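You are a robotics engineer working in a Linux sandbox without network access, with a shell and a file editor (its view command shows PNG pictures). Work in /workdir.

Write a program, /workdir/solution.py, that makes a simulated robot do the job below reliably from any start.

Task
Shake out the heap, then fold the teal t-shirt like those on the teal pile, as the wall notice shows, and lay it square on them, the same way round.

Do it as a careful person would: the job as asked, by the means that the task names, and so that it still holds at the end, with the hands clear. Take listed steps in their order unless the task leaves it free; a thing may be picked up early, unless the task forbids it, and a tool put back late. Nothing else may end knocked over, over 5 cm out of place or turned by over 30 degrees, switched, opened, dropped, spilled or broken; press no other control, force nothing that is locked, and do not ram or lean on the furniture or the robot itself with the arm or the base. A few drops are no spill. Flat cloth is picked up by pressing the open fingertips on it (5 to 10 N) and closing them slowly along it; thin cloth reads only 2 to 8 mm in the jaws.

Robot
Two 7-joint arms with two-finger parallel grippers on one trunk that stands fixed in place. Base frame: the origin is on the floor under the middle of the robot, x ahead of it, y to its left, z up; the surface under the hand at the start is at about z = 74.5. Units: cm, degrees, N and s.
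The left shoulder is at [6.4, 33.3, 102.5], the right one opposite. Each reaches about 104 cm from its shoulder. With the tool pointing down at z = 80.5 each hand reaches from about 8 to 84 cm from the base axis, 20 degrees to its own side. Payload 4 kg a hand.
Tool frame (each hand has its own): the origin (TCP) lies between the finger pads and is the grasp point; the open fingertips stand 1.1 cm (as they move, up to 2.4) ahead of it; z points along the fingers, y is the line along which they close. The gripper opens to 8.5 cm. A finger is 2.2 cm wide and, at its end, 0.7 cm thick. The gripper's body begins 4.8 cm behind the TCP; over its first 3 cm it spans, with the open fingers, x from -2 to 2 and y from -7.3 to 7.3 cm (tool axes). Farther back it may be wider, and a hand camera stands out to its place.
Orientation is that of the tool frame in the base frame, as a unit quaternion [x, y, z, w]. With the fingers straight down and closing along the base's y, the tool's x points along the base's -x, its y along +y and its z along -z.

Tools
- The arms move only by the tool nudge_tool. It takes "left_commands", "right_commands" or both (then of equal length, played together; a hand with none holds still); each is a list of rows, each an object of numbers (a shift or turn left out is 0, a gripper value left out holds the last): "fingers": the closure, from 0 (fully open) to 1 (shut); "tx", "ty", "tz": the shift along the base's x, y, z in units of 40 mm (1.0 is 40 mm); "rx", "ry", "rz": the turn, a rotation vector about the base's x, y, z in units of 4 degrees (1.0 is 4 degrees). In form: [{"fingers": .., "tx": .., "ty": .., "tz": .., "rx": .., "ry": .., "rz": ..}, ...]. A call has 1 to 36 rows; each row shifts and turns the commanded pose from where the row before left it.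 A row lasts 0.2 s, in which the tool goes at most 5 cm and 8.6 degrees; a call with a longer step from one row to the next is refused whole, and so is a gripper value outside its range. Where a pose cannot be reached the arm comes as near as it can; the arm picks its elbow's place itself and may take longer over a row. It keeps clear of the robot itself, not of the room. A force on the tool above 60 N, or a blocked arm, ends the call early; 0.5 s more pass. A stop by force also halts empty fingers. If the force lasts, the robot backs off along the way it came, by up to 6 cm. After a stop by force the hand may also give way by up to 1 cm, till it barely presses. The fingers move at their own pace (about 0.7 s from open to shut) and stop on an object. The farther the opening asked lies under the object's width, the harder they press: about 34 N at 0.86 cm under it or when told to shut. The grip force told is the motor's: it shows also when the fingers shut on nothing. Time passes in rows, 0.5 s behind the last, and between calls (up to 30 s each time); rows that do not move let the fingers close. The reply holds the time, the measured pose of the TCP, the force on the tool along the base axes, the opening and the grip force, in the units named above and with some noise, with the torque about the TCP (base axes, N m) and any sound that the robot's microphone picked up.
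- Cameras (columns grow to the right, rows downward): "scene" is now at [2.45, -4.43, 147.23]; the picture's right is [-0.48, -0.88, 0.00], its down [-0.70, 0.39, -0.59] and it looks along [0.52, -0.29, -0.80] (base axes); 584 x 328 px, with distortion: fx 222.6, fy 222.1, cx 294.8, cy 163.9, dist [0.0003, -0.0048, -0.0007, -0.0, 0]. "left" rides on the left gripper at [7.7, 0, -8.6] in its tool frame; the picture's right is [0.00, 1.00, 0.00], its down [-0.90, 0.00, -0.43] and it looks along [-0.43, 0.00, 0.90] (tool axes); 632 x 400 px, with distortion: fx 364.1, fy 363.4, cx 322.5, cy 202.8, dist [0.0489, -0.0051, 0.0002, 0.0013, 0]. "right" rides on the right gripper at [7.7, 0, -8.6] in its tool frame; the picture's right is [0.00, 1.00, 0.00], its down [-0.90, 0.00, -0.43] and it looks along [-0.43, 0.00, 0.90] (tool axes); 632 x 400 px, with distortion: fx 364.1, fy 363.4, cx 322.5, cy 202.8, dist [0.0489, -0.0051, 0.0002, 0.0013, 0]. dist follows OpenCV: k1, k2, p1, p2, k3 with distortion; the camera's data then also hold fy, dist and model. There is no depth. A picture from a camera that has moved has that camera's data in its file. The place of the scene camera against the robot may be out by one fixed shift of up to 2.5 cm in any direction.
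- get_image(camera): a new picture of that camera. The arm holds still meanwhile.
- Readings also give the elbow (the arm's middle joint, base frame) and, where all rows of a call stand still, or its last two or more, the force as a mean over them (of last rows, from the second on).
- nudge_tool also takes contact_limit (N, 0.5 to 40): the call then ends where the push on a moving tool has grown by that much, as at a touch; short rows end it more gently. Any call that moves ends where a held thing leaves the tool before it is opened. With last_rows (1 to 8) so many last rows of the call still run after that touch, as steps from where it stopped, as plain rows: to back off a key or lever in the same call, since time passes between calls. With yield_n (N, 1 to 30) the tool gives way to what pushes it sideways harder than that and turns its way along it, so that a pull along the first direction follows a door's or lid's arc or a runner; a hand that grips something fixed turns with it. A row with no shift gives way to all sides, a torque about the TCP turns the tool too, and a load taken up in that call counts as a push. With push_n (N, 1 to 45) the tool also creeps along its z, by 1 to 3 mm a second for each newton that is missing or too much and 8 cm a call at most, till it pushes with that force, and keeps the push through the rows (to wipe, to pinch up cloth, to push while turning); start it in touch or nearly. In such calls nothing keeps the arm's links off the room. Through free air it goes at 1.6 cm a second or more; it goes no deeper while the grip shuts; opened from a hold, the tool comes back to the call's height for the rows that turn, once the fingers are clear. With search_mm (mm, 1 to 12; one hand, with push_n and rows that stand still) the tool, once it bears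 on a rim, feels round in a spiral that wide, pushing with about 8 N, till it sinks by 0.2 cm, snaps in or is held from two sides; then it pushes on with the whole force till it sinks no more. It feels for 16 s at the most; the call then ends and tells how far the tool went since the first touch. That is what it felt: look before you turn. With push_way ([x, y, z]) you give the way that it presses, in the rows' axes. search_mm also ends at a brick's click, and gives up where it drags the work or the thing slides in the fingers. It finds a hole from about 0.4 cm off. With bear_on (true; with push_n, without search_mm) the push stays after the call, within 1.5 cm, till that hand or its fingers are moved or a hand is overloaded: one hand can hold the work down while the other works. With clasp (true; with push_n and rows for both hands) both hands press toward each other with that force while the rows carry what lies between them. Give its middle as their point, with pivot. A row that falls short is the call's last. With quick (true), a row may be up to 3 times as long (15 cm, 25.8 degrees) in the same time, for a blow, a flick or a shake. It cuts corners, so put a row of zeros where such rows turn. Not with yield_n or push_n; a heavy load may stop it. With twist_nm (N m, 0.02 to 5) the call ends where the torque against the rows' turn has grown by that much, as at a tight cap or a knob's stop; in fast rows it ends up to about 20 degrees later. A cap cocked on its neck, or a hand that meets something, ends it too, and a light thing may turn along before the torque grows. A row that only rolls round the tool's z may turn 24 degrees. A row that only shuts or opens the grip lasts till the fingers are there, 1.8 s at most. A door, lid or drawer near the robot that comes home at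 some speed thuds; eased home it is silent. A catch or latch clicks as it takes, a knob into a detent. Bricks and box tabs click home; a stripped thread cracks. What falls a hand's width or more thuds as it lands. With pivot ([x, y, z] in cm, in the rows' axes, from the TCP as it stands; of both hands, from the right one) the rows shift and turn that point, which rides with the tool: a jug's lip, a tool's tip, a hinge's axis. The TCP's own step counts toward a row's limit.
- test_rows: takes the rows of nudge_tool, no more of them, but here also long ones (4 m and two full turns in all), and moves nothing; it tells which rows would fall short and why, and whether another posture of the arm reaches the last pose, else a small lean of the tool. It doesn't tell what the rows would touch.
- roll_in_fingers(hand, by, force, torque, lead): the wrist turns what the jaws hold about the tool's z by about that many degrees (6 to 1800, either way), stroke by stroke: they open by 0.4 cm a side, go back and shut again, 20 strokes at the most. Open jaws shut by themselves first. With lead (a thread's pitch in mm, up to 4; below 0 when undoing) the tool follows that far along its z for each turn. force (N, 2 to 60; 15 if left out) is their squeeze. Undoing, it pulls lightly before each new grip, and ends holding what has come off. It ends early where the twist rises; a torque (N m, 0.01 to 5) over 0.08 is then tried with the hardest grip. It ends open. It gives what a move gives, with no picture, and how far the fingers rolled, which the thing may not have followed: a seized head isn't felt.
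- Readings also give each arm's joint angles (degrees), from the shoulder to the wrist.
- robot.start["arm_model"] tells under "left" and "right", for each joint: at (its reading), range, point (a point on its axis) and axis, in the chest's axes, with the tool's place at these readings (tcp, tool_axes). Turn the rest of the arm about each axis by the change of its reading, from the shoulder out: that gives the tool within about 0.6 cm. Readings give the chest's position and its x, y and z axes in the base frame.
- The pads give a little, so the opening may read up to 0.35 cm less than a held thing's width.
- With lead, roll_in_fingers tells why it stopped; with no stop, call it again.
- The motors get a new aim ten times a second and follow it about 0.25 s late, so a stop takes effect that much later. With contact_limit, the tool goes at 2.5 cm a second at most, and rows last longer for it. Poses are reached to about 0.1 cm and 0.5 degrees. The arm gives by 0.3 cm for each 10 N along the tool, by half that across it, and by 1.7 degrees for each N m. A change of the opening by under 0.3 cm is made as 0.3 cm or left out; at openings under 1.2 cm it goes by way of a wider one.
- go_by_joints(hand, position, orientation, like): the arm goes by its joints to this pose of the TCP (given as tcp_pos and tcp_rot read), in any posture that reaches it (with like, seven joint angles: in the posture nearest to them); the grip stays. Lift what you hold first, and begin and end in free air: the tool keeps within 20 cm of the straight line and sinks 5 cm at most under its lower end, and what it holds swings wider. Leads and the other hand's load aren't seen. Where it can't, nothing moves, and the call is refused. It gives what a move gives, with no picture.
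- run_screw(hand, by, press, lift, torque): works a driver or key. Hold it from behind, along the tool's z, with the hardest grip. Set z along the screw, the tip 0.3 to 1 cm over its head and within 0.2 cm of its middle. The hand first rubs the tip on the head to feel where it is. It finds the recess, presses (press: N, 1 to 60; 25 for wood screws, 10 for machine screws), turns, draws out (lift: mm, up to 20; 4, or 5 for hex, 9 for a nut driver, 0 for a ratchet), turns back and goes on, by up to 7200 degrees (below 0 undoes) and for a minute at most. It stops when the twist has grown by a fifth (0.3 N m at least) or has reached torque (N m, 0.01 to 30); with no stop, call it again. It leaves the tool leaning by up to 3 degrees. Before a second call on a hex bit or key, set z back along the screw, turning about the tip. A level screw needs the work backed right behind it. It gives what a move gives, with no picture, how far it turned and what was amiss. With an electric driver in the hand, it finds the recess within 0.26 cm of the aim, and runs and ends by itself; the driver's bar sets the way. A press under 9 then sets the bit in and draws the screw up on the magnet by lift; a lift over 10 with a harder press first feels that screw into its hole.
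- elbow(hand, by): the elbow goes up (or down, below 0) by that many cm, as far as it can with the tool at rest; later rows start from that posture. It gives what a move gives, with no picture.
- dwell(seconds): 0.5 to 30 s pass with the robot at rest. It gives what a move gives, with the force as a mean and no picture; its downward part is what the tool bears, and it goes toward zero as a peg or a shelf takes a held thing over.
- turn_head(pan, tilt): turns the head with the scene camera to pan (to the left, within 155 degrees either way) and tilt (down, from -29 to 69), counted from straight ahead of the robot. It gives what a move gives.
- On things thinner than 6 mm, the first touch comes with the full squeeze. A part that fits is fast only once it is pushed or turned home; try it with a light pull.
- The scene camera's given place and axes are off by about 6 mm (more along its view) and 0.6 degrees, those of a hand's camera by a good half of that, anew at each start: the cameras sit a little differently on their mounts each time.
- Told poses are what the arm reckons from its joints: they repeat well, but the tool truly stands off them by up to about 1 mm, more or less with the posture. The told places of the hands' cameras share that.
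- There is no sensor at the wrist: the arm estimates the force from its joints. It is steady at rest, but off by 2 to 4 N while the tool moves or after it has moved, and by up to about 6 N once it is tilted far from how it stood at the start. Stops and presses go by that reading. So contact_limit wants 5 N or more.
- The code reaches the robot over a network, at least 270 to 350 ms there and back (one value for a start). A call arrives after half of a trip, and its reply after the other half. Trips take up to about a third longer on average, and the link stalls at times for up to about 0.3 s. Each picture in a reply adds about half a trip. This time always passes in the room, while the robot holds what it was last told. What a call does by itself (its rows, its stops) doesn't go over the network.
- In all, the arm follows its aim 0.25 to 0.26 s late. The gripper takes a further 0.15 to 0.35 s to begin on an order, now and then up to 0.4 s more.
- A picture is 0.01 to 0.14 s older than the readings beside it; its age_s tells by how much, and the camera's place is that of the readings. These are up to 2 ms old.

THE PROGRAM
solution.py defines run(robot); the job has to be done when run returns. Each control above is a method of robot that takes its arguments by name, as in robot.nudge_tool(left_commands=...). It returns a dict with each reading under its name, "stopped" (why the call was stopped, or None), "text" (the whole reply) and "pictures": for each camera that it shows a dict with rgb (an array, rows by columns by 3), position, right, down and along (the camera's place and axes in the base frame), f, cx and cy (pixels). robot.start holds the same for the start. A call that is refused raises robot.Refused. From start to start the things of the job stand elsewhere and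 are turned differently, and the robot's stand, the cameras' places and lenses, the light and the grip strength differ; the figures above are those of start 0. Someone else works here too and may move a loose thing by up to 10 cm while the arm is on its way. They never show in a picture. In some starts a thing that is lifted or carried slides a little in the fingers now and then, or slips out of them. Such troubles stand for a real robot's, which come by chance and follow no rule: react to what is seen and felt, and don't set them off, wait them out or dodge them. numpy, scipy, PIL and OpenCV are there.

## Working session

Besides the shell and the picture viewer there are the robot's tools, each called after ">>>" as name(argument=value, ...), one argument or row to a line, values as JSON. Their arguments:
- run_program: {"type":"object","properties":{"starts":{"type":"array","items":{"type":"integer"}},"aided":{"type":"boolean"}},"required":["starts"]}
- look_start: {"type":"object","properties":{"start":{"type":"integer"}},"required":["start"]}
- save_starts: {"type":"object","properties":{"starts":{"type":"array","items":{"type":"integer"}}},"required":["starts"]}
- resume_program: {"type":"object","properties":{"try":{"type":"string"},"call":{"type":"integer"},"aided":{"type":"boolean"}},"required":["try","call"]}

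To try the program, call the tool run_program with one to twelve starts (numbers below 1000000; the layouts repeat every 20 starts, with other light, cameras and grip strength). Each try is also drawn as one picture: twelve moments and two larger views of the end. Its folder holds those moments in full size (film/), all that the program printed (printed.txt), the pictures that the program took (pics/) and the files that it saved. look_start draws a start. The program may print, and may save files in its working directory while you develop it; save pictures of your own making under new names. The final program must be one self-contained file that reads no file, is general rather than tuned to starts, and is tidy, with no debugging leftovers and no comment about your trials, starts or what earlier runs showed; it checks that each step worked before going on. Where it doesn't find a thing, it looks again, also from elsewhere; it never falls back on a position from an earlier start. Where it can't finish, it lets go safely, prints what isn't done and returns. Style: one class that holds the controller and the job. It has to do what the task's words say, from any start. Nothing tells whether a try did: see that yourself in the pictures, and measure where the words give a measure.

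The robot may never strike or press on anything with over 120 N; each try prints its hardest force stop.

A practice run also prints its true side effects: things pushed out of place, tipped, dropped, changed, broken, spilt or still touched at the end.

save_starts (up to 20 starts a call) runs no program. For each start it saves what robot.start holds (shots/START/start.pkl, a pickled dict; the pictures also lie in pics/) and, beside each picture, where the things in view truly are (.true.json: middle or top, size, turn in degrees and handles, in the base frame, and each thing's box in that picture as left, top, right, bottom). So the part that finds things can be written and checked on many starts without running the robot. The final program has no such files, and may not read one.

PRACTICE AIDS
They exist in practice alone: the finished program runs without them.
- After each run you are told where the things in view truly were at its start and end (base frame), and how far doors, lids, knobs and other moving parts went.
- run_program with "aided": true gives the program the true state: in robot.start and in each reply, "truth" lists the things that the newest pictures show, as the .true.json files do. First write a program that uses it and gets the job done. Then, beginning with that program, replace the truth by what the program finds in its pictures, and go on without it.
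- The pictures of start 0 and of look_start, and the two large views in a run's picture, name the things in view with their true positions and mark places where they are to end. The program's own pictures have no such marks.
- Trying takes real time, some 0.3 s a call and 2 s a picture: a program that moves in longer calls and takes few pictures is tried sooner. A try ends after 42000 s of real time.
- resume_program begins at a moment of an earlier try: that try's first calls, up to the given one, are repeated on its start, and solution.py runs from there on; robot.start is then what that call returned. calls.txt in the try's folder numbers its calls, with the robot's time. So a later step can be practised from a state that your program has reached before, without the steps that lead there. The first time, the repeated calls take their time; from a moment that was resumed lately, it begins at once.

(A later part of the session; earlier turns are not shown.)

View /workdir/dev/o.png

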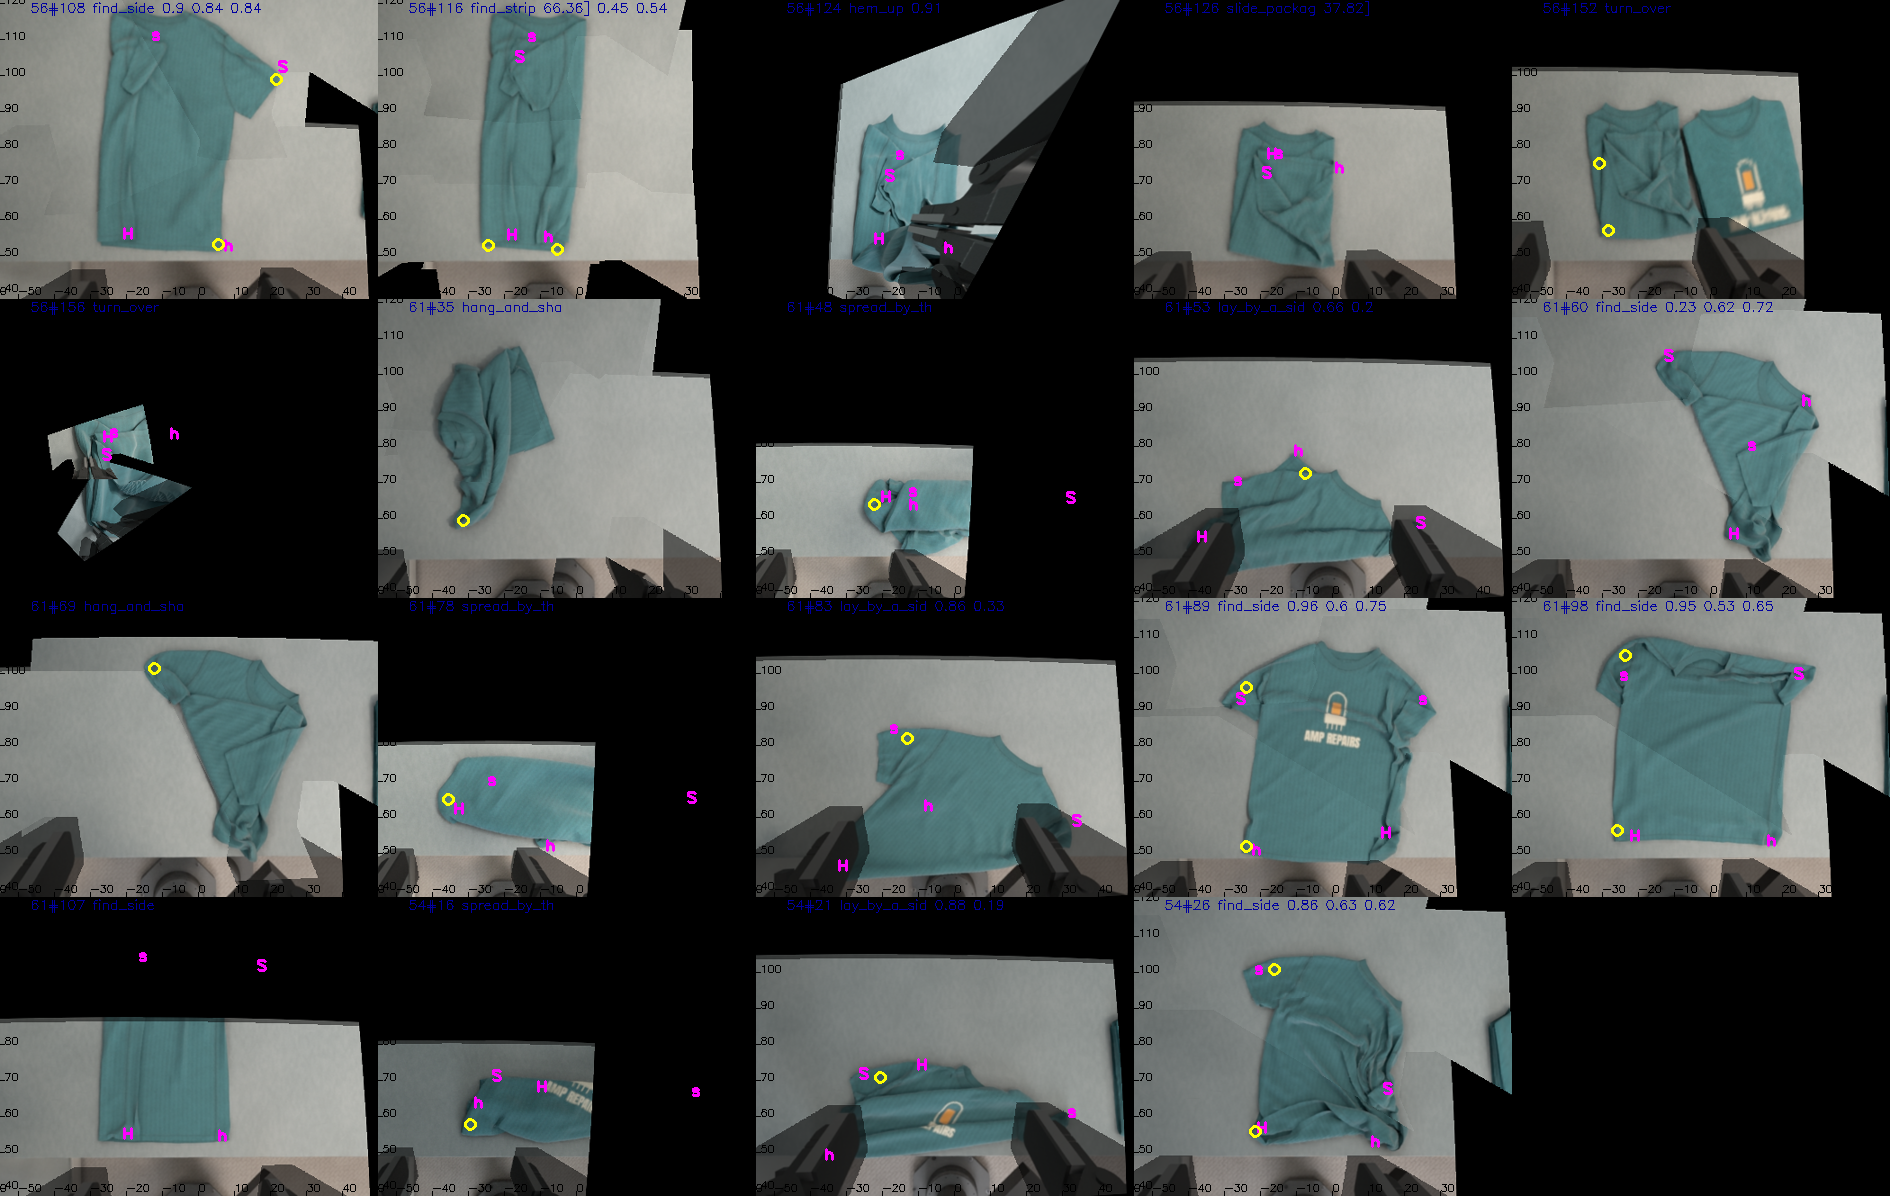

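```bash
cd /workdir/dev; wc -l src/*; cat src/a_base.py src/b_ctl.py
```

```text
  360 src/a_base.py
  154 src/b_ctl.py
   55 src/c_grip.py
   80 src/d1_open.py
  122 src/d2_fold.py
   63 src/e_pile.py
  106 src/f_stack.py
   85 src/g_job.py
    4 src/z_run.py
 1029 total
"""Shake out the teal t-shirt, fold it as the wall notice shows and lay it on the pile.

Places are given in the table's frame: u runs to the right along the table, v away from the
robot and z up from its top, in cm. A *frame* is (u, v, turn) of a thing lying on the table.
A *pose* of a hand is (u, v, z) of its shut fingertips, their lean from straight down toward
u and v, and the heading of the hand's camera, in degrees.

Only the right hand reaches the pile, and it takes two hands to lay the folded shirt down flat.
So the pile is slid to where both reach, and slid back with the shirt on it.
"""
import re
from types import SimpleNamespace

import cv2
import numpy as np
from scipy import ndimage
from scipy.spatial.transform import Rotation
from scipy.stats import siegelslopes

L, R = "left", "right"
AXES = np.array([[-1, -1, 0], [1, -1, 0], [0, 0, 2 ** .5]]) / 2 ** .5   # u, v, z in the base frame
ORIGIN = np.array([0, 0, 74.5])
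NEAR_EDGE, BACK_EDGE = 48.6, 120.5
SHOULDER = {L: AXES @ ([6.4, 33.3, 102.5] - ORIGIN), R: AXES @ ([6.4, -33.3, 102.5] - ORIGIN)}
UPPER_ARM, FOREARM, HAND, FINGERTIP = 42.08, 31.44, 33.35, 2.4
ELBOW_ROLL = {L: -8, R: -18}            # the third joint's angle in the posture that the arms keep
OPEN, EMPTY = 8.5, 0.1                  # openings: widest, and less than any cloth reads

PARKED = np.array([-28, 38, 16, 1, 15, 85])      # the left hand's pose when it is not needed

# One half of the flat shirt, from the middle of its hem, and the size of a folded one.
HEM, PIT, CUFF, TIP = (25, 0), (25.3, 40), (30, 38.8), (37, 50.5)
SLEEVE_TOP, SHOULDER_END, NECK, NAPE = (30, 56.3), (20.5, 61.2), (7.4, 65.8), (2.5, 64.1)
WIDTH, LENGTH, PILE_TOP = 28.6, 36.5, 3.9
HALF = np.array([WIDTH, LENGTH]) / 2
STRIP = np.array([24.8, 28.2])          # the widths at hem and shoulders with the sides in
LEFT_PART = np.array([11.8, 12.9])      # how much of that lies left of the shirt's middle; turning over evens it out

OPENED = np.array([-3, 53, -6])         # the frame in which the shirt is laid out to be looked over
LAID = np.array([-16, 53, -1])          # the frame in which it is laid out for folding
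PACKAGE = np.array([-22.5, 72.5, 9])    # the frame from which the folded shirt is turned over
ATTEMPTS, LAYS, PATIENCE = 8, 3, 650    # no new attempt is begun after PATIENCE seconds

HEM_SHIFT, SWEEP, CORNER = 1.2, 0, (2.35, 5.5)

# The map that pictures are drawn onto.
PIXELS = 4.0
MAP_U, MAP_V = np.meshgrid(np.arange(-66, 104, 1 / PIXELS), np.arange(36, 121, 1 / PIXELS))
MAP_CORNER = np.array([MAP_U[0, 0], MAP_V[0, 0]])


def unit(azimuth):
    angle = np.radians(azimuth)
    return np.stack([np.cos(angle), np.sin(angle)], -1)


def bearing(way):
    return np.degrees(np.arctan2(way[..., 1], way[..., 0]))


def place(frame, points):
    """Where points given in a frame (or in each of many frames) lie on the table."""
    frame, points = np.asarray(frame, float), np.asarray(points, float)
    if frame.ndim > 1 and points.ndim > 1:
        frame = frame[:, None]
    turn = frame[..., 2]
    return frame[..., :2] + points[..., :1] * unit(turn) + points[..., 1:] * unit(turn + 90)


def within(frame, points):
    """Points on the table, as seen from a frame."""
    return place([0, 0, -frame[2]], np.asarray(points) - frame[:2])


def outline(corners, side=1, step=1.0):
    """Evenly spaced points and their outward normals along an anticlockwise polyline."""
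    corners = np.array(corners, float)
    run = np.r_[0, np.cumsum(np.linalg.norm(np.diff(corners, axis=0), axis=1))]
    marks = np.arange(step / 2, run[-1], step)
    points = np.stack([np.interp(marks, run, corners[:, k]) for k in (0, 1)], 1)
    normals = unit(bearing(np.gradient(points, axis=0)) - 90)
    return np.stack([points, normals]) * [side, 1]


# ---------------------------------------------------------------- poses of the hands

def pose(at, height, azimuth=90.0, tilt=0.0, heading=None):
    """Fingertips over `at`, leaning by `tilt` toward `azimuth`."""
    return np.r_[at[:2], height, tilt * unit(azimuth), azimuth if heading is None else heading]


def shifted(p, way=(0, 0), up=0.0):
    return p + np.r_[way, up, 0, 0, 0]


def attitude(p):
    """The tool's axes (as columns) in the table's frame."""
    p = np.asarray(p)
    lean = Rotation.from_rotvec(np.radians(np.stack([p[..., 4], -p[..., 3], 0 * p[..., 3]], -1)))
    down = Rotation.from_euler("xz", np.stack([0 * p[..., 5] + 180, p[..., 5]], -1), degrees=True)
    return (lean * down).as_matrix()


def pose_from(tips, axes, near):
    """The pose of these tool axes, with its heading unwound to lie near `near`."""
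    lean = np.degrees(np.arccos(np.clip(-axes[2, 2], -1, 1))) * unit(bearing(axes[:, 2]))
    heading = -bearing((attitude(np.r_[tips, lean, 0]).T @ axes)[:, 0])
    return np.r_[tips, lean, (heading - near + 180) % 360 - 180 + near]


def pointing(lean):
    tilt = np.radians(np.linalg.norm(lean, axis=-1, keepdims=True))
    return np.concatenate([np.sin(tilt) * unit(bearing(lean)), -np.cos(tilt)], -1)


def strain(hand, tips, way):
    """How far the elbow and the wrist go beyond their easy range with the fingers along `way`."""
    wrist = np.asarray(tips) - HAND * way - SHOULDER[hand]
    out = np.hypot(wrist[..., 0], wrist[..., 1])
    span = np.hypot(out, wrist[..., 2])
    elbow = np.arccos(np.clip((span ** 2 - UPPER_ARM ** 2 - FOREARM ** 2) / (2 * UPPER_ARM * FOREARM), -1, 1))
    slope = np.arctan2(out, wrist[..., 2]) + elbow \
        - np.arctan2(FOREARM * np.sin(elbow), UPPER_ARM + FOREARM * np.cos(elbow))
    outward = (way[..., :2] * wrist[..., :2]).sum(-1) / out
    bend = np.degrees(np.arccos(np.clip(np.sin(slope) * outward + np.cos(slope) * way[..., 2], -1, 1)))
    bend *= np.sign(np.cos(slope) * outward - np.sin(slope) * way[..., 2])
    excess = [20 * (span - 71.2), 6 * (np.degrees(elbow) - 141), 3 * (10 - bend), 3 * (bend - 105), 3 * (12 - out)]
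    return np.maximum(excess, 0).sum(0)


def eased(hand, p):
    """The pose, leaning more or less where the arm needs it."""
    way = p[3:5] + 8 * unit(bearing(p[:2] - SHOULDER[hand][:2]))
    more = np.arange(-60, 100, .5)
    leans = p[3:5] + more[:, None] * unit(bearing(way))
    return np.r_[p[:3], leans[np.argmin(np.abs(more) + strain(hand, p[:3], pointing(leans)))], p[5]]


def fingertip_retreat(gap):
    """How far open fingertips stand behind shut ones."""
    return 1.3 * (gap / OPEN) ** 2.6


def stance(hand, at, closing, gap, height=0.0, scoop=0.0, pitch=0.0, heading=None, firm=False):
    """A reachable pose whose lower fingertip rests at `height`, the jaws' middle over `at`.

    The jaws close along azimuth `closing` (if `firm`, exactly; else the tips are kept level
    instead). They lean by `scoop` that way, and by about `pitch` toward the camera's heading.
    """
    wanted = bearing(at - SHOULDER[hand][:2]) if heading is None else heading
    square = closing + 90 + 180 * np.round((wanted - closing - 90) / 180)
    swing, bank = ([0.], np.arange(-10, 11, 2.)) if firm else (np.arange(-60, 61, 2.), [0.])
    swing, bank, nod = (g.ravel() for g in np.meshgrid(swing, bank, np.arange(-30, 66, 1.)))
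    sideways = (bank + scoop) * np.sign(unit(closing) @ unit(square + 90))
    axes = Rotation.from_euler("yxz", np.c_[nod, 180 + sideways, square + swing], degrees=True).as_matrix()
    cost = np.abs(swing) + 1.5 * np.abs(bank) + .7 * np.abs(nod - pitch)
    axes = axes[np.argmin(cost + strain(hand, np.r_[at, height + 1], axes[:, :, 2]))]
    tips = np.r_[at, height] + fingertip_retreat(gap) * axes[:, 2]
    tips[:2] += .8 * np.clip(4 * axes[2, 0], -1, 1) * axes[:2, 0]
    tips[2] += 1.1 * abs(axes[2, 0]) + (gap / 2 + .7) * abs(axes[2, 1])
    return pose_from(tips, axes, square)


def abreast(near, far, span):
    """The far hand's poses, each moved along v until it is `span` from the near hand's."""
    near, far = np.array(near), np.array(far)
    far[:, 1] = near[:, 1] + np.sqrt(span ** 2 - (far[:, 0] - near[:, 0]) ** 2 - (far[:, 2] - near[:, 2]) ** 2)
    return {L: near, R: far}


def arc(start, end, rise):
    """Waypoints that carry a held edge over from one pose to another."""
    shape = (.1, .4), (.4, 1), (.6, 1), (.88, .5), (1, 0)
    return [shifted(start + (end - start) * share, up=rise * part) for share, part in shape]


# ---------------------------------------------------------------- pictures

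def project(picture, points):
    """Pixel places of points given in the table's frame."""
    camera = np.array([picture[k] for k in ("right", "down", "along")], float)
    seen = (points @ AXES + ORIGIN - np.array(picture["position"], float)) @ camera.T
    x, y = (seen[..., k] / np.maximum(seen[..., 2], 1e-3) for k in (0, 1))
    k1, k2, p1, p2, k3 = picture["dist"]
    r2 = np.minimum(x * x + y * y, 4)
    radial = 1 + k1 * r2 + k2 * r2 ** 2 + k3 * r2 ** 3
    return np.float32([picture["f"] * (x * radial + 2 * p1 * x * y + p2 * (r2 + 2 * x * x)) + picture["cx"],
                       picture["fy"] * (y * radial + p1 * (r2 + 2 * y * y) + 2 * p2 * x * y) + picture["cy"]])


def blurred(image, sigma):
    return cv2.GaussianBlur(image.astype(np.float32), (0, 0), sigma)


def unhidden(picture, gap):
    """The pixels of a hand's camera that its own fingers leave free."""
    free = np.ones(picture["rgb"].shape[:2], np.float32)
    tip = FINGERTIP + .1 - fingertip_retreat(gap)
    profile = (-.15, tip), (1.2, tip), (-.15, -3), (2.2, -1.5), (4.5, -5)
    for side in (-1, 1):
        finger = np.array([[x, side * (gap / 2 + y), z] for x in (-1.3, 1.3) for y, z in profile])
        seen = (finger - [7.7, 0, -8.6]) @ np.array([[0, 1, 0], [-.9, 0, -.43], [-.43, 0, .9]]).T
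        pixels = seen[:, :2] / seen[:, 2:] * picture["f"] + [picture["cx"], picture["cy"]]
        cv2.fillConvexPoly(free, cv2.convexHull(pixels.astype(np.int32)), 0)
    free[:3] = 0
    return cv2.erode(free, np.ones((9, 9)))


def top_view(picture, gap, height):
    """A hand's picture on the map, for things at this height: what is seen, and what is teal."""
    cols, rows = project(picture, np.dstack([MAP_U, MAP_V, 0 * MAP_U + height]))
    rgb = cv2.remap(blurred(picture["rgb"], .7), cols, rows, cv2.INTER_LINEAR)
    seen = cv2.remap(unhidden(picture, gap), cols, rows, cv2.INTER_LINEAR) > .99
    hue = np.log((rgb[..., 1] + rgb[..., 2]) / 2 + 6) - np.log(rgb[..., 0] + 6)
    on_table = seen & (MAP_V > NEAR_EDGE + 1.5)
    table_hue = min(np.percentile(hue[on_table], 20), .2) if on_table.any() else 0
    teal = ndimage.binary_opening(seen & (hue > table_hue + .2))
    foot = AXES @ (picture["position"] - ORIGIN)
    slant = np.where(seen, np.hypot(MAP_U - foot[0], MAP_V - foot[1]) / foot[2], np.inf)
    return SimpleNamespace(rgb=rgb, seen=seen, teal=teal, slant=slant)


def merged(views):
    """One map from several, each place taken from the view that looks down on it most steeply."""
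    best = np.argmin([view.slant for view in views], axis=0)
    rows, cols = np.indices(best.shape)
    return SimpleNamespace(**{name: np.array([vars(view)[name] for view in views])[best, rows, cols]
                              for name in vars(views[0])})


def patch(view, near, least=40):
    """The patch of cloth nearest to a place, with its rim and the distance from that; or None."""
    away, nearest = ndimage.distance_transform_edt(~view.seen, return_indices=True)
    labels, _ = ndimage.label(ndimage.binary_fill_holes(view.teal[tuple(nearest)] & (away < 6 * PIXELS)))
    large = np.bincount(labels[view.seen], minlength=labels.max() + 1) > least * PIXELS ** 2
    large[0] = False
    if not large.any():
        return None
    mask = labels == labels.flat[np.argmin(np.where(large[labels], np.hypot(MAP_U - near[0], MAP_V - near[1]), 1e9))]
    outside = ndimage.distance_transform_edt(~mask) - ndimage.distance_transform_edt(mask) + mask - .5
    outside = ndimage.gaussian_filter(outside / PIXELS, 1)
    rim = max(cv2.findContours(mask.astype(np.uint8), cv2.RETR_EXTERNAL, cv2.CHAIN_APPROX_NONE)[0], key=len)
    rim = outline(rim[::-1, 0] / PIXELS + MAP_CORNER, step=.5)[0]
    ink = mask & view.seen & ~view.teal
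    return SimpleNamespace(
        mask=mask, seen=view.seen.astype(np.float32), outside=outside, slope=np.gradient(outside, 1 / PIXELS)[::-1],
        rim=rim, points=np.c_[MAP_U[mask], MAP_V[mask]], ink=np.c_[MAP_U[ink], MAP_V[ink]],
        printed=ink.sum() / PIXELS ** 2)


def sample(field, points):
    cells = (np.asarray(points) - MAP_CORNER) * PIXELS
    return ndimage.map_coordinates(field, [cells[..., 1], cells[..., 0]], order=1, mode="nearest")


def fit(cloth, shape, guesses, tolerance=.8, scales=(4, 3, 2, 2, 1.5, 1, 1, .8, .8, .8)):
    """The frame in which an outline best follows the patch's rim, and the share of it that does."""
    frames = np.atleast_2d(np.array(guesses, float))
    for scale in (*scales, None):
        points = place(frames, shape[0])
        miss, seen = sample(cloth.outside, points), sample(cloth.seen, points) > .9
        slope = np.stack([sample(s, points) for s in cloth.slope], -1)
        alike = seen & ((slope * place(frames * [0, 0, 1], shape[1])).sum(-1) > .3)
        if scale:
            arm = points - frames[:, None, :2]
            rate = np.dstack([slope, np.radians(slope[..., 1] * arm[..., 0] - slope[..., 0] * arm[..., 1])])
            weight = alike / (1 + (miss / scale) ** 2) ** 2
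            normal = np.einsum("gp,gpi,gpj->gij", weight, rate, rate) + np.diag([.2, .2, .02])
            frames = frames - np.linalg.solve(normal, np.einsum("gp,gpi,gp->gi", weight, rate, miss)[..., None])[..., 0]
    share = (alike * np.exp(-(miss / tolerance) ** 2 / 2)).sum(1) / np.maximum(seen.sum(1), .7 * seen.shape[1])
    return frames[np.argmax(share)], share.max()


def edge_along(cloth, start, azimuth, reach):
    """Where a line from inside the patch leaves it, if that is in view; else None."""
    line = start + np.arange(0, reach, .05)[:, None] * unit(azimuth)
    beyond = np.nonzero(sample(cloth.outside, line) > 0)[0]
    if len(beyond) and beyond[0] and sample(cloth.seen, line[beyond[:1]])[0] > .9:
        return line[beyond[0]]
    return None


def fold_line(cloth, frame, side, stations):
    """The frame along a long edge of the patch, and how far anything sticks out beyond it."""
    edge = [edge_along(cloth, place(frame, [0, y]), frame[2] + 90 - 90 * side, 45) for y in stations]
    edge = [point for point in edge if point is not None]
    if len(edge) < len(stations) / 2:
        raise RuntimeError("the shirt's edge is not in view")
    across, along = within(frame, edge).T
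    slope, offset = siegelslopes(across, along)
    line = np.r_[place(frame, [offset, 0]), frame[2] - np.degrees(np.arctan(slope))]
    return line, np.max(side * within(line, edge)[:, 0])


def relief(pictures, frame):
    """Places on the pile, in its frame, and how high the cloth stands above it there.

    The height is the one at which the grain of the cloth agrees best between the pictures.
    """
    places = np.dstack(np.meshgrid(np.arange(-WIDTH / 2, WIDTH / 2, .2), np.arange(-LENGTH / 2, LENGTH / 2, .2)))
    on_table, heights = place(frame, places), np.arange(-1, 7, .15)
    shades = [np.log(picture["rgb"].astype(np.float32).sum(2) + 10) for picture in pictures]
    grains = [blurred(shade, .7) - blurred(shade, 4) for shade in shades]
    agreement = []
    for height in PILE_TOP + heights:
        points = np.dstack([on_table, np.full(places.shape[:2], height)])
        seen = [cv2.remap(grain, *project(picture, points), cv2.INTER_LINEAR) for picture, grain in zip(pictures, grains)]
        power = [np.sqrt(blurred(grain ** 2, 3.5) + 1e-9) for grain in seen]
        agreement.append(sum(blurred(seen[i] * seen[j], 3.5) / (power[i] * power[j])
                             for i in range(len(seen)) for j in range(i)))
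    return places, ndimage.median_filter(heights[ndimage.gaussian_filter(np.array(agreement), (1, 2, 2)).argmax(0)], 7)


def protrusion(cloth, near=None):
    """The end of the lobe that sticks out most from a heap (near a place), and where it points."""
    depth = -cloth.outside
    radius = min(7, depth.max() - 1)
    beyond = ndimage.distance_transform_edt(depth < radius) / PIXELS
    rim = cloth.rim[(sample(cloth.seen, cloth.rim) > .9) & (cloth.rim[:, 1] > NEAR_EDGE + 2)]
    off = 0 if near is None else np.maximum(np.linalg.norm(rim - near, axis=1) - 8, 0)
    tip = rim[np.argmax(sample(beyond, rim) - off)]
    return tip, outward(cloth, tip)


def outward(cloth, tip):
    """The azimuth in which the patch points at a place on its rim."""
    return bearing(tip - cloth.points[np.linalg.norm(cloth.points - tip, axis=1) < 8].mean(0))


def around(frame, shift, turn):
    """Guesses near a frame, turned about the middle of the shirt's body."""
    middle = np.array([0, 35])
    return [np.r_[place(frame, middle) + [du, dv] - place([0, 0, frame[2] + dt], middle), frame[2] + dt]
            for du in (-shift, 0, shift) for dv in (-shift, 0, shift) for dt in (-turn, 0, turn)]


def sleeve(side, cuff=(CUFF, TIP)):
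    """The outline of one sleeve, on to beyond the neck."""
    beyond = np.array([NAPE, NECK, np.add(NECK, SHOULDER_END) / 2]) * [-1, 1]
    return outline([*cuff, SLEEVE_TOP, SHOULDER_END, NECK, NAPE, *beyond], side)


def flank(side):
    return outline([(10, 0), HEM, (PIT[0], PIT[1] - 5)], side)


def sleeve_top(frame, side):
    """The grip on the upper edge of a sleeve that lies in this frame."""
    return dict(at=place(frame, [29 * side, 53.3]), closing=frame[2] - 15 * side, gap=5.5, pitch=10)


def box(cloth):
    """The frame and the size of the upright rectangle that a folded shirt fills."""
    def spans(turn, share):
        return np.percentile(place([0, 0, -turn], cloth.rim), [share, 100 - share], axis=0)
    turn = min(np.arange(-40, 40, .5), key=lambda t: np.prod(np.diff(spans(t, 4), axis=0)))
    low, high = np.c_[spans(turn, 9)[:, 0], spans(turn, 1.5)[:, 1]]
    return np.r_[place([0, 0, turn], (low + high) / 2), turn], high - low


class ShirtFolder:
    """Drives the two arms and does the job. A step that goes wrong raises RuntimeError."""

    def __init__(self, robot):
        self.robot = robot
        self.reading = robot.start
        self.poses = {}                 # where each hand will be once the queued rows have run
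        self.rows = []                  # per row: hand -> (pose, opening or None)
        self.pile = None                # the pile's frame when last seen
        self.pile_shape = None          # its outline then, in that frame
        self.home = None                # the pile's own frame, while it stands elsewhere
        self.package = None             # the folded shirt's frame and size
        self.end = None                 # a place near which an end of the shirt was left
        self.stacked = False            # whether the shirt may lie on the pile
        for hand in (L, R):
            self.resync(hand)

    # ------------------------------------------------------------ moving

    def measured(self, hand):
        """The place of the hand's TCP and its axes, in the base frame."""
        return np.array(self.reading[hand + "_tcp_pos"]), Rotation.from_quat(self.reading[hand + "_tcp_rot"]).as_matrix()

    def resync(self, hand):
        tcp, axes = self.measured(hand)
        tips = AXES @ (tcp + FINGERTIP * axes[:, 2] - ORIGIN)
        self.poses[hand] = pose_from(tips, AXES @ axes, self.poses[hand][5] if hand in self.poses else 90)

    def gap(self, hand):
        return self.reading[hand + "_finger_gap"]

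    def holds(self, hand):
        return EMPTY < self.gap(hand) < 1.4

    def go(self, paths, step=4.8, turn=8.0, gaps=None):
        """Queue a joint move of the hands through their waypoints (or to a single pose)."""
        paths = {hand: list(np.atleast_2d(path)) for hand, path in paths.items()}
        count = max(map(len, paths.values()))
        fine, effort = {}, 1e-9
        for hand, path in paths.items():
            path = [self.poses[hand]] * (count + 1 - len(path)) + path
            between = [eased(hand, p) for a, b in zip(path, path[1:]) for p in np.linspace(a, b, 17)[1:]]
            fine[hand] = np.array(path[:1] + between)
            axes = attitude(fine[hand])
            shifts = np.linalg.norm(np.diff(fine[hand][:, :3] - FINGERTIP * axes[:, :, 2], axis=0), axis=1)
            turns = np.degrees(Rotation.from_matrix(axes[1:] @ axes[:-1].transpose(0, 2, 1)).magnitude())
            effort = np.maximum(effort, np.maximum(shifts / step, turns / turn))
            self.poses[hand] = fine[hand][-1]
        run = np.r_[0, np.cumsum(effort)]
        for mark in np.linspace(0, run[-1], int(np.ceil(run[-1])) + 1)[1:]:
            self.rows.append({hand: (np.array([np.interp(mark, run, column) for column in fine[hand].T]),
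                                     (gaps or {}).get(hand)) for hand in paths})

    def creep(self, gaps, count, way=(0, 0), up=.05):
        """Queue rows that barely move, while the fingers go to these openings."""
        for _ in range(count):
            for hand in gaps:
                self.poses[hand] = shifted(self.poses[hand], way, up)
            self.rows.append({hand: (self.poses[hand], gap) for hand, gap in gaps.items()})

    def commands(self, hand, rows, longest):
        tcp, axes = self.measured(hand)
        commands = []
        for row in rows:
            p, gap = row.get(hand, (None, None))
            shift = turn = np.zeros(3)
            if p is not None:
                aim = AXES.T @ attitude(p)
                shift = p[:3] @ AXES + ORIGIN - FINGERTIP * aim[:, 2] - tcp
                turn = Rotation.from_matrix(aim @ axes.T).as_rotvec(degrees=True)
                shift = shift * min(1, 4.98 * longest / (np.linalg.norm(shift) + 1e-9))
                turn = turn * min(1, 8.55 * longest / (np.linalg.norm(turn) + 1e-9))
                tcp, axes = tcp + shift, Rotation.from_rotvec(turn, degrees=True).as_matrix() @ axes
            commands.append(dict(zip(("tx", "ty", "tz", "rx", "ry", "rz"), (np.r_[shift, turn] / 4).tolist())))
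            if gap is not None:
                commands[-1]["fingers"] = float(np.clip(1 - gap / OPEN, 0, 1))
        return commands

    def play(self, closing=(), **options):
        """Run the queued rows, and check that the hands got there and kept what they held."""
        rows, self.rows = self.rows, []
        while rows:
            part = rows[:int(np.ceil(len(rows) / np.ceil(len(rows) / 36)))]
            hands = [hand for hand in (L, R) if any(hand in row for row in part)]
            self.reading = self.robot.nudge_tool(
                **{hand + "_commands": self.commands(hand, part, 3 if options.get("quick") else 1) for hand in hands},
                **options)
            stop, text = self.reading["stopped"], self.reading["text"]
            row = re.search(r"(?:stopped in|arm can:) row (\d+)", text)
            short = re.search(r"short by ([\d.]+) cm", text)
            trouble = None
            if any(self.gap(hand) < EMPTY for hand in (L, R) if hand not in closing):
                trouble = "the cloth slipped out of the fingers"
            elif "out of reach" in text:
                trouble = None if row and short and float(short.group(1)) < 2.5 else "a place is out of reach"
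            elif stop and "contact_limit" not in options and not (row and "left the tool" in text):
                trouble = f"a move was stopped: {stop}"
            if trouble or "contact_limit" in options:
                for hand in (L, R):
                    self.resync(hand)
                if trouble:
                    raise RuntimeError(trouble)
                return
            rows = rows[max(1, int(row.group(1)) - (not short)) if row else len(part):]

    # ------------------------------------------------------------ looking

    def picture(self, hand):
        return self.robot.get_image(camera=hand)["pictures"][hand]

    def view(self, hand, height=.4):
        return top_view(self.picture(hand), self.gap(hand), height)

    def look(self, spots, height=.4, park=True):
        """Bring the right hand over these places, open, and return what its camera sees."""
        views = []
        for spot in np.atleast_2d(spots) - [0, 6]:
            here = self.poses[R]
            azimuth = np.clip(bearing(spot - SHOULDER[R][:2]) + 5, 62, 95)
            paths = {R: [shifted(here, up=max(0, 14 - here[2])), pose(spot, 51, azimuth, 22, 90)]}
            if park and not np.allclose(self.poses[L], PARKED, atol=2):
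                paths[L] = self.aside()
            self.go(paths, gaps={R: OPEN})
            self.play()
            views.append(self.view(R, height))
        for hand in (L, R) if park else (R,):
            self.straighten(hand)
        return merged(views)

    def straighten(self, hand):
        """Bring the elbow high and a little outward, out of the other arm's way."""
        like = np.array(self.reading[hand + "_joint angles"], float)
        roll = ELBOW_ROLL[hand]
        if abs(like[2] - roll) < (12 if hand == L else 20):
            return
        tips, bend = self.poses[hand], np.radians(like[3])
        wrist = (tips[:3] - HAND * pointing(tips[3:5]) - SHOULDER[hand]) @ AXES
        pitch = np.arctan2(np.hypot(*wrist[:2]), wrist[2]) - np.arctan2(np.sin(bend), UPPER_ARM / FOREARM + np.cos(bend))
        swing = np.degrees(np.arctan2(FOREARM * np.sin(bend) * np.sin(np.radians(roll)), np.hypot(*wrist[:2])))
        like[[0, 1, 2, 4]] = bearing(wrist) * (1 if hand == R else -1) + swing, np.degrees(pitch), roll, -roll
        try:
            self.reading = self.robot.go_by_joints(hand=hand, position=list(self.reading[hand + "_tcp_pos"]),
                                                   orientation=list(self.reading[hand + "_tcp_rot"]), like=like.tolist())
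        except self.robot.Refused:
            self.reading = self.robot.elbow(hand=hand, by=20)

    def shirt_in(self, view, near):
        """The patch of cloth nearest to a place, leaving out the pile."""
        across, along = within(self.pile, np.dstack([MAP_U, MAP_V])).transpose(2, 0, 1)
        view.seen &= (across < -WIDTH / 2 - 2) | (across > WIDTH / 2 + 6) | (np.abs(along) > LENGTH / 2 + 4)
        cloth = patch(view, near)
        if cloth is None:
            raise RuntimeError("the shirt is not in view")
        return cloth
```

```bash
cd /workdir/dev; cat src/c_grip.py src/d1_open.py
```

```text
    # ------------------------------------------------------------ gripping

    def bear(self, hands, force, deeper=.4):
        """Lower or raise fingertips that touch until they press with about this force."""
        lowest = {hand: self.poses[hand][2] - deeper for hand in hands}
        for _ in range(5):
            lack = {hand: force - self.reading[hand + "_ft_force"][2] for hand in hands}
            down = {hand: np.clip(n / 18, -1, self.poses[hand][2] - lowest[hand]) for hand, n in lack.items() if abs(n) > 5}
            moves = {hand: shifted(self.poses[hand], up=-by) for hand, by in down.items() if abs(by) > .1}
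            if not moves:
                return
            self.go(moves)
            self.play()

    def pinch(self, grips, force=8.0, rise=2.0, sweep=0.0):
        """Press the open fingertips on the cloth and close them; try wider if they come up empty.

        `grips` holds the arguments of each hand's stance.
        """
        for wider in (0, 1.5, 3):
            opening = {hand: grip["gap"] + wider for hand, grip in grips.items()}
            spots = {hand: stance(hand, **{**grip, "gap": opening[hand]}) for hand, grip in grips.items()}
            if wider:
                self.creep(opening, 4)
            else:
                self.go({hand: shifted(p, up=8) for hand, p in spots.items()}, gaps=opening)
            self.go({hand: shifted(p, up=2) for hand, p in spots.items()})
            self.go({hand: shifted(p, up=-force / 25) for hand, p in spots.items()}, step=1.5)
            self.play()
            self.bear(spots, force)
            if sweep:
                self.go({hand: shifted(self.poses[hand], sweep * unit(grips[hand]["closing"])) for hand in spots}, step=1)
            self.creep(dict.fromkeys(spots, 0), round(1.5 + max(opening.values())), (.03, .03), .015)
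            self.go({hand: shifted(self.poses[hand], up=rise + force / 25) for hand in spots})
            self.play(closing=spots)
            if max(map(self.gap, spots)) > .85:
                self.creep(dict.fromkeys(spots, 0), 2)
                self.play(closing=spots)
            grips = {hand: grip for hand, grip in grips.items() if not self.holds(hand)}
            if not grips:
                return
        raise RuntimeError("the fingers did not get hold of the cloth")

    def release(self, hands, azimuth, stroke=0.0, gap=2.2):
        """Queue: open a little, stroke the held edge out toward `azimuth`, and rise."""
        self.creep(dict.fromkeys(hands, gap), 4, .15 * unit(azimuth), .02)
        if stroke:
            self.go({hand: shifted(self.poses[hand], stroke * unit(azimuth)) for hand in hands}, step=2)
        self.go({hand: shifted(self.poses[hand], up=6) for hand in hands})

    def aside(self):
        """The left hand's way to its place off the table."""
        here = self.poses[L]
        return [np.r_[(here[:2] + PARKED[:2]) / 2, max(here[2], 15), (here[3:] + PARKED[3:]) / 2], PARKED]

    # ------------------------------------------------------------ shaking out

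    def find_heap(self):
        """The shirt's patch, seen from right above, wherever it lies on the table."""
        for near in np.array([(-10, 75), (-35, 75), (20, 75), (-10, 102)], float):
            try:
                middle = self.shirt_in(self.look(near, 1.0), near).points.mean(0)
            except RuntimeError:
                continue
            u, v = np.clip(middle, (-25, 62), (30, 95))
            cloth = self.shirt_in(self.look((u, v), 1.0), middle)
            if sample(cloth.seen, cloth.rim).mean() < .9:
                cloth = self.shirt_in(self.look([(u, 64), (u, 96)], 1.0), middle)
            return cloth
        raise RuntimeError("the shirt is not on the table")

    def hang_and_shake(self):
        """Lift the heap by an end that sticks out, shake it, and lay it down full length."""
        tip, azimuth = protrusion(self.find_heap(), self.end)
        self.end = None
        self.pinch({R: dict(at=tip - 2.8 * unit(azimuth), closing=azimuth + 90, gap=6, height=.2)})
        top = pose((-36, 68), 80, 135, 80)
        self.go({R: [shifted(self.poses[R], up=22), top]})
        self.play()
        for _ in range(3):
            self.go({R: shifted(top, (4, 0), -7)}, step=14, turn=24)
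            self.creep({R: 0}, 1)
            self.go({R: top}, step=14, turn=24)
            self.creep({R: 0}, 1)
        self.play(quick=True)
        self.go({R: [pose((-2, 65), 46, 110, 40), pose((31, 64), 11, 80, 0)]})
        self.go({L: pose((-31, 52), 30, 90, 30)}, gaps={L: OPEN})
        self.play()

    def spread_by_the_ends(self):
        """Take the other end too, and lay the shirt down hanging between the hands."""
        cloth = self.shirt_in(self.view(L, 1.0), (-25, 64))
        tail = cloth.rim[np.argmin(cloth.rim[:, 0])]
        if np.linalg.norm(tail - self.poses[R][:2]) < 52:
            self.let_go()
            self.end = tail
            raise RuntimeError("the shirt was not held by an end")
        azimuth = outward(cloth, tail)
        self.pinch({L: dict(at=tail - 3 * unit(azimuth), closing=azimuth + 90, gap=6.5, height=.2)})
        span = np.linalg.norm(self.poses[R][:2] - self.poses[L][:2]) + 4
        right = np.sqrt(span ** 2 - 12 ** 2) - 34
        self.go({L: [pose((-32, 68), 22, 92, 50), pose((-34, 77), 51.5, 95, 88), pose((-34, 77), 43, 95, 80),
                     pose((-34, 54), 12, 95, 30), pose((-34, 49), 4, 95, 20)],
                 R: [pose((right - 2, 78), 25, 90, 30), pose((right, 89), 53.5, 112, 70), pose((right, 89), 45, 108, 60),
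                     pose((right, 63), 13, 80, 5), pose((right, 58), 5, 70, 0)]})
        self.release([R], -90, gap=5)

    def lay_by_a_side(self):
        """Take the sleeve that now lies free, and lay the shirt down to the right, collar away."""
        held, dropped = self.poses[L][:2], self.poses[R][:2]
        way, diagonal = bearing(dropped - held), bearing(np.add(TIP, HEM))
        cloth = self.shirt_in(self.look((-2, 78), park=False), (0, 70))
        fits = []
        for side, end in ((-1, HEM), (1, TIP)):         # the left hand has a corner of the hem, or a sleeve
            turn = way + side * (diagonal + 12)
            guess = np.r_[held - place([0, 0, turn], [2.5 - end[0], end[1]]), turn]
            fits.append(fit(cloth, sleeve(side), around(guess, 5, 12)))
        (frame, share), (mirrored, other_share) = fits
        if other_share > max(.5, share):
            self.let_go()
            self.end = place(mirrored, TIP)
        if share < max(.5, other_share):
            raise RuntimeError("no sleeve lies free beside the corner that is held")
        self.pinch({R: sleeve_top(frame, -1)})
        self.lay_to_the_right(50.5)

    def lay_to_the_right(self, span):
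        """Hang the shirt from the side that the hands hold, and lay it down with that side on the right."""
        self.go(abreast([pose((-28, 52), 24, 90, 35), pose((-32, 45), 58, 92, 55)],
                        [pose((-20, 0), 30, 95, 50), pose((-42, 0), 69.5, 122, 80)], span))
        self.creep({L: 0, R: 0}, 2)
        self.go(abreast([pose((-29, 55), 45, 90, 45), pose((9, 55.5), 10, 60, 30, 70), pose((16, 55.5), 4, 52, 30, 65)],
                        [pose((-25, 0), 53, 110, 70), pose((20, 0), 11, 88, 28), pose((27, 0), 4, 84, 25)], span))
        self.release((L, R), 0, gap=4.5)
```

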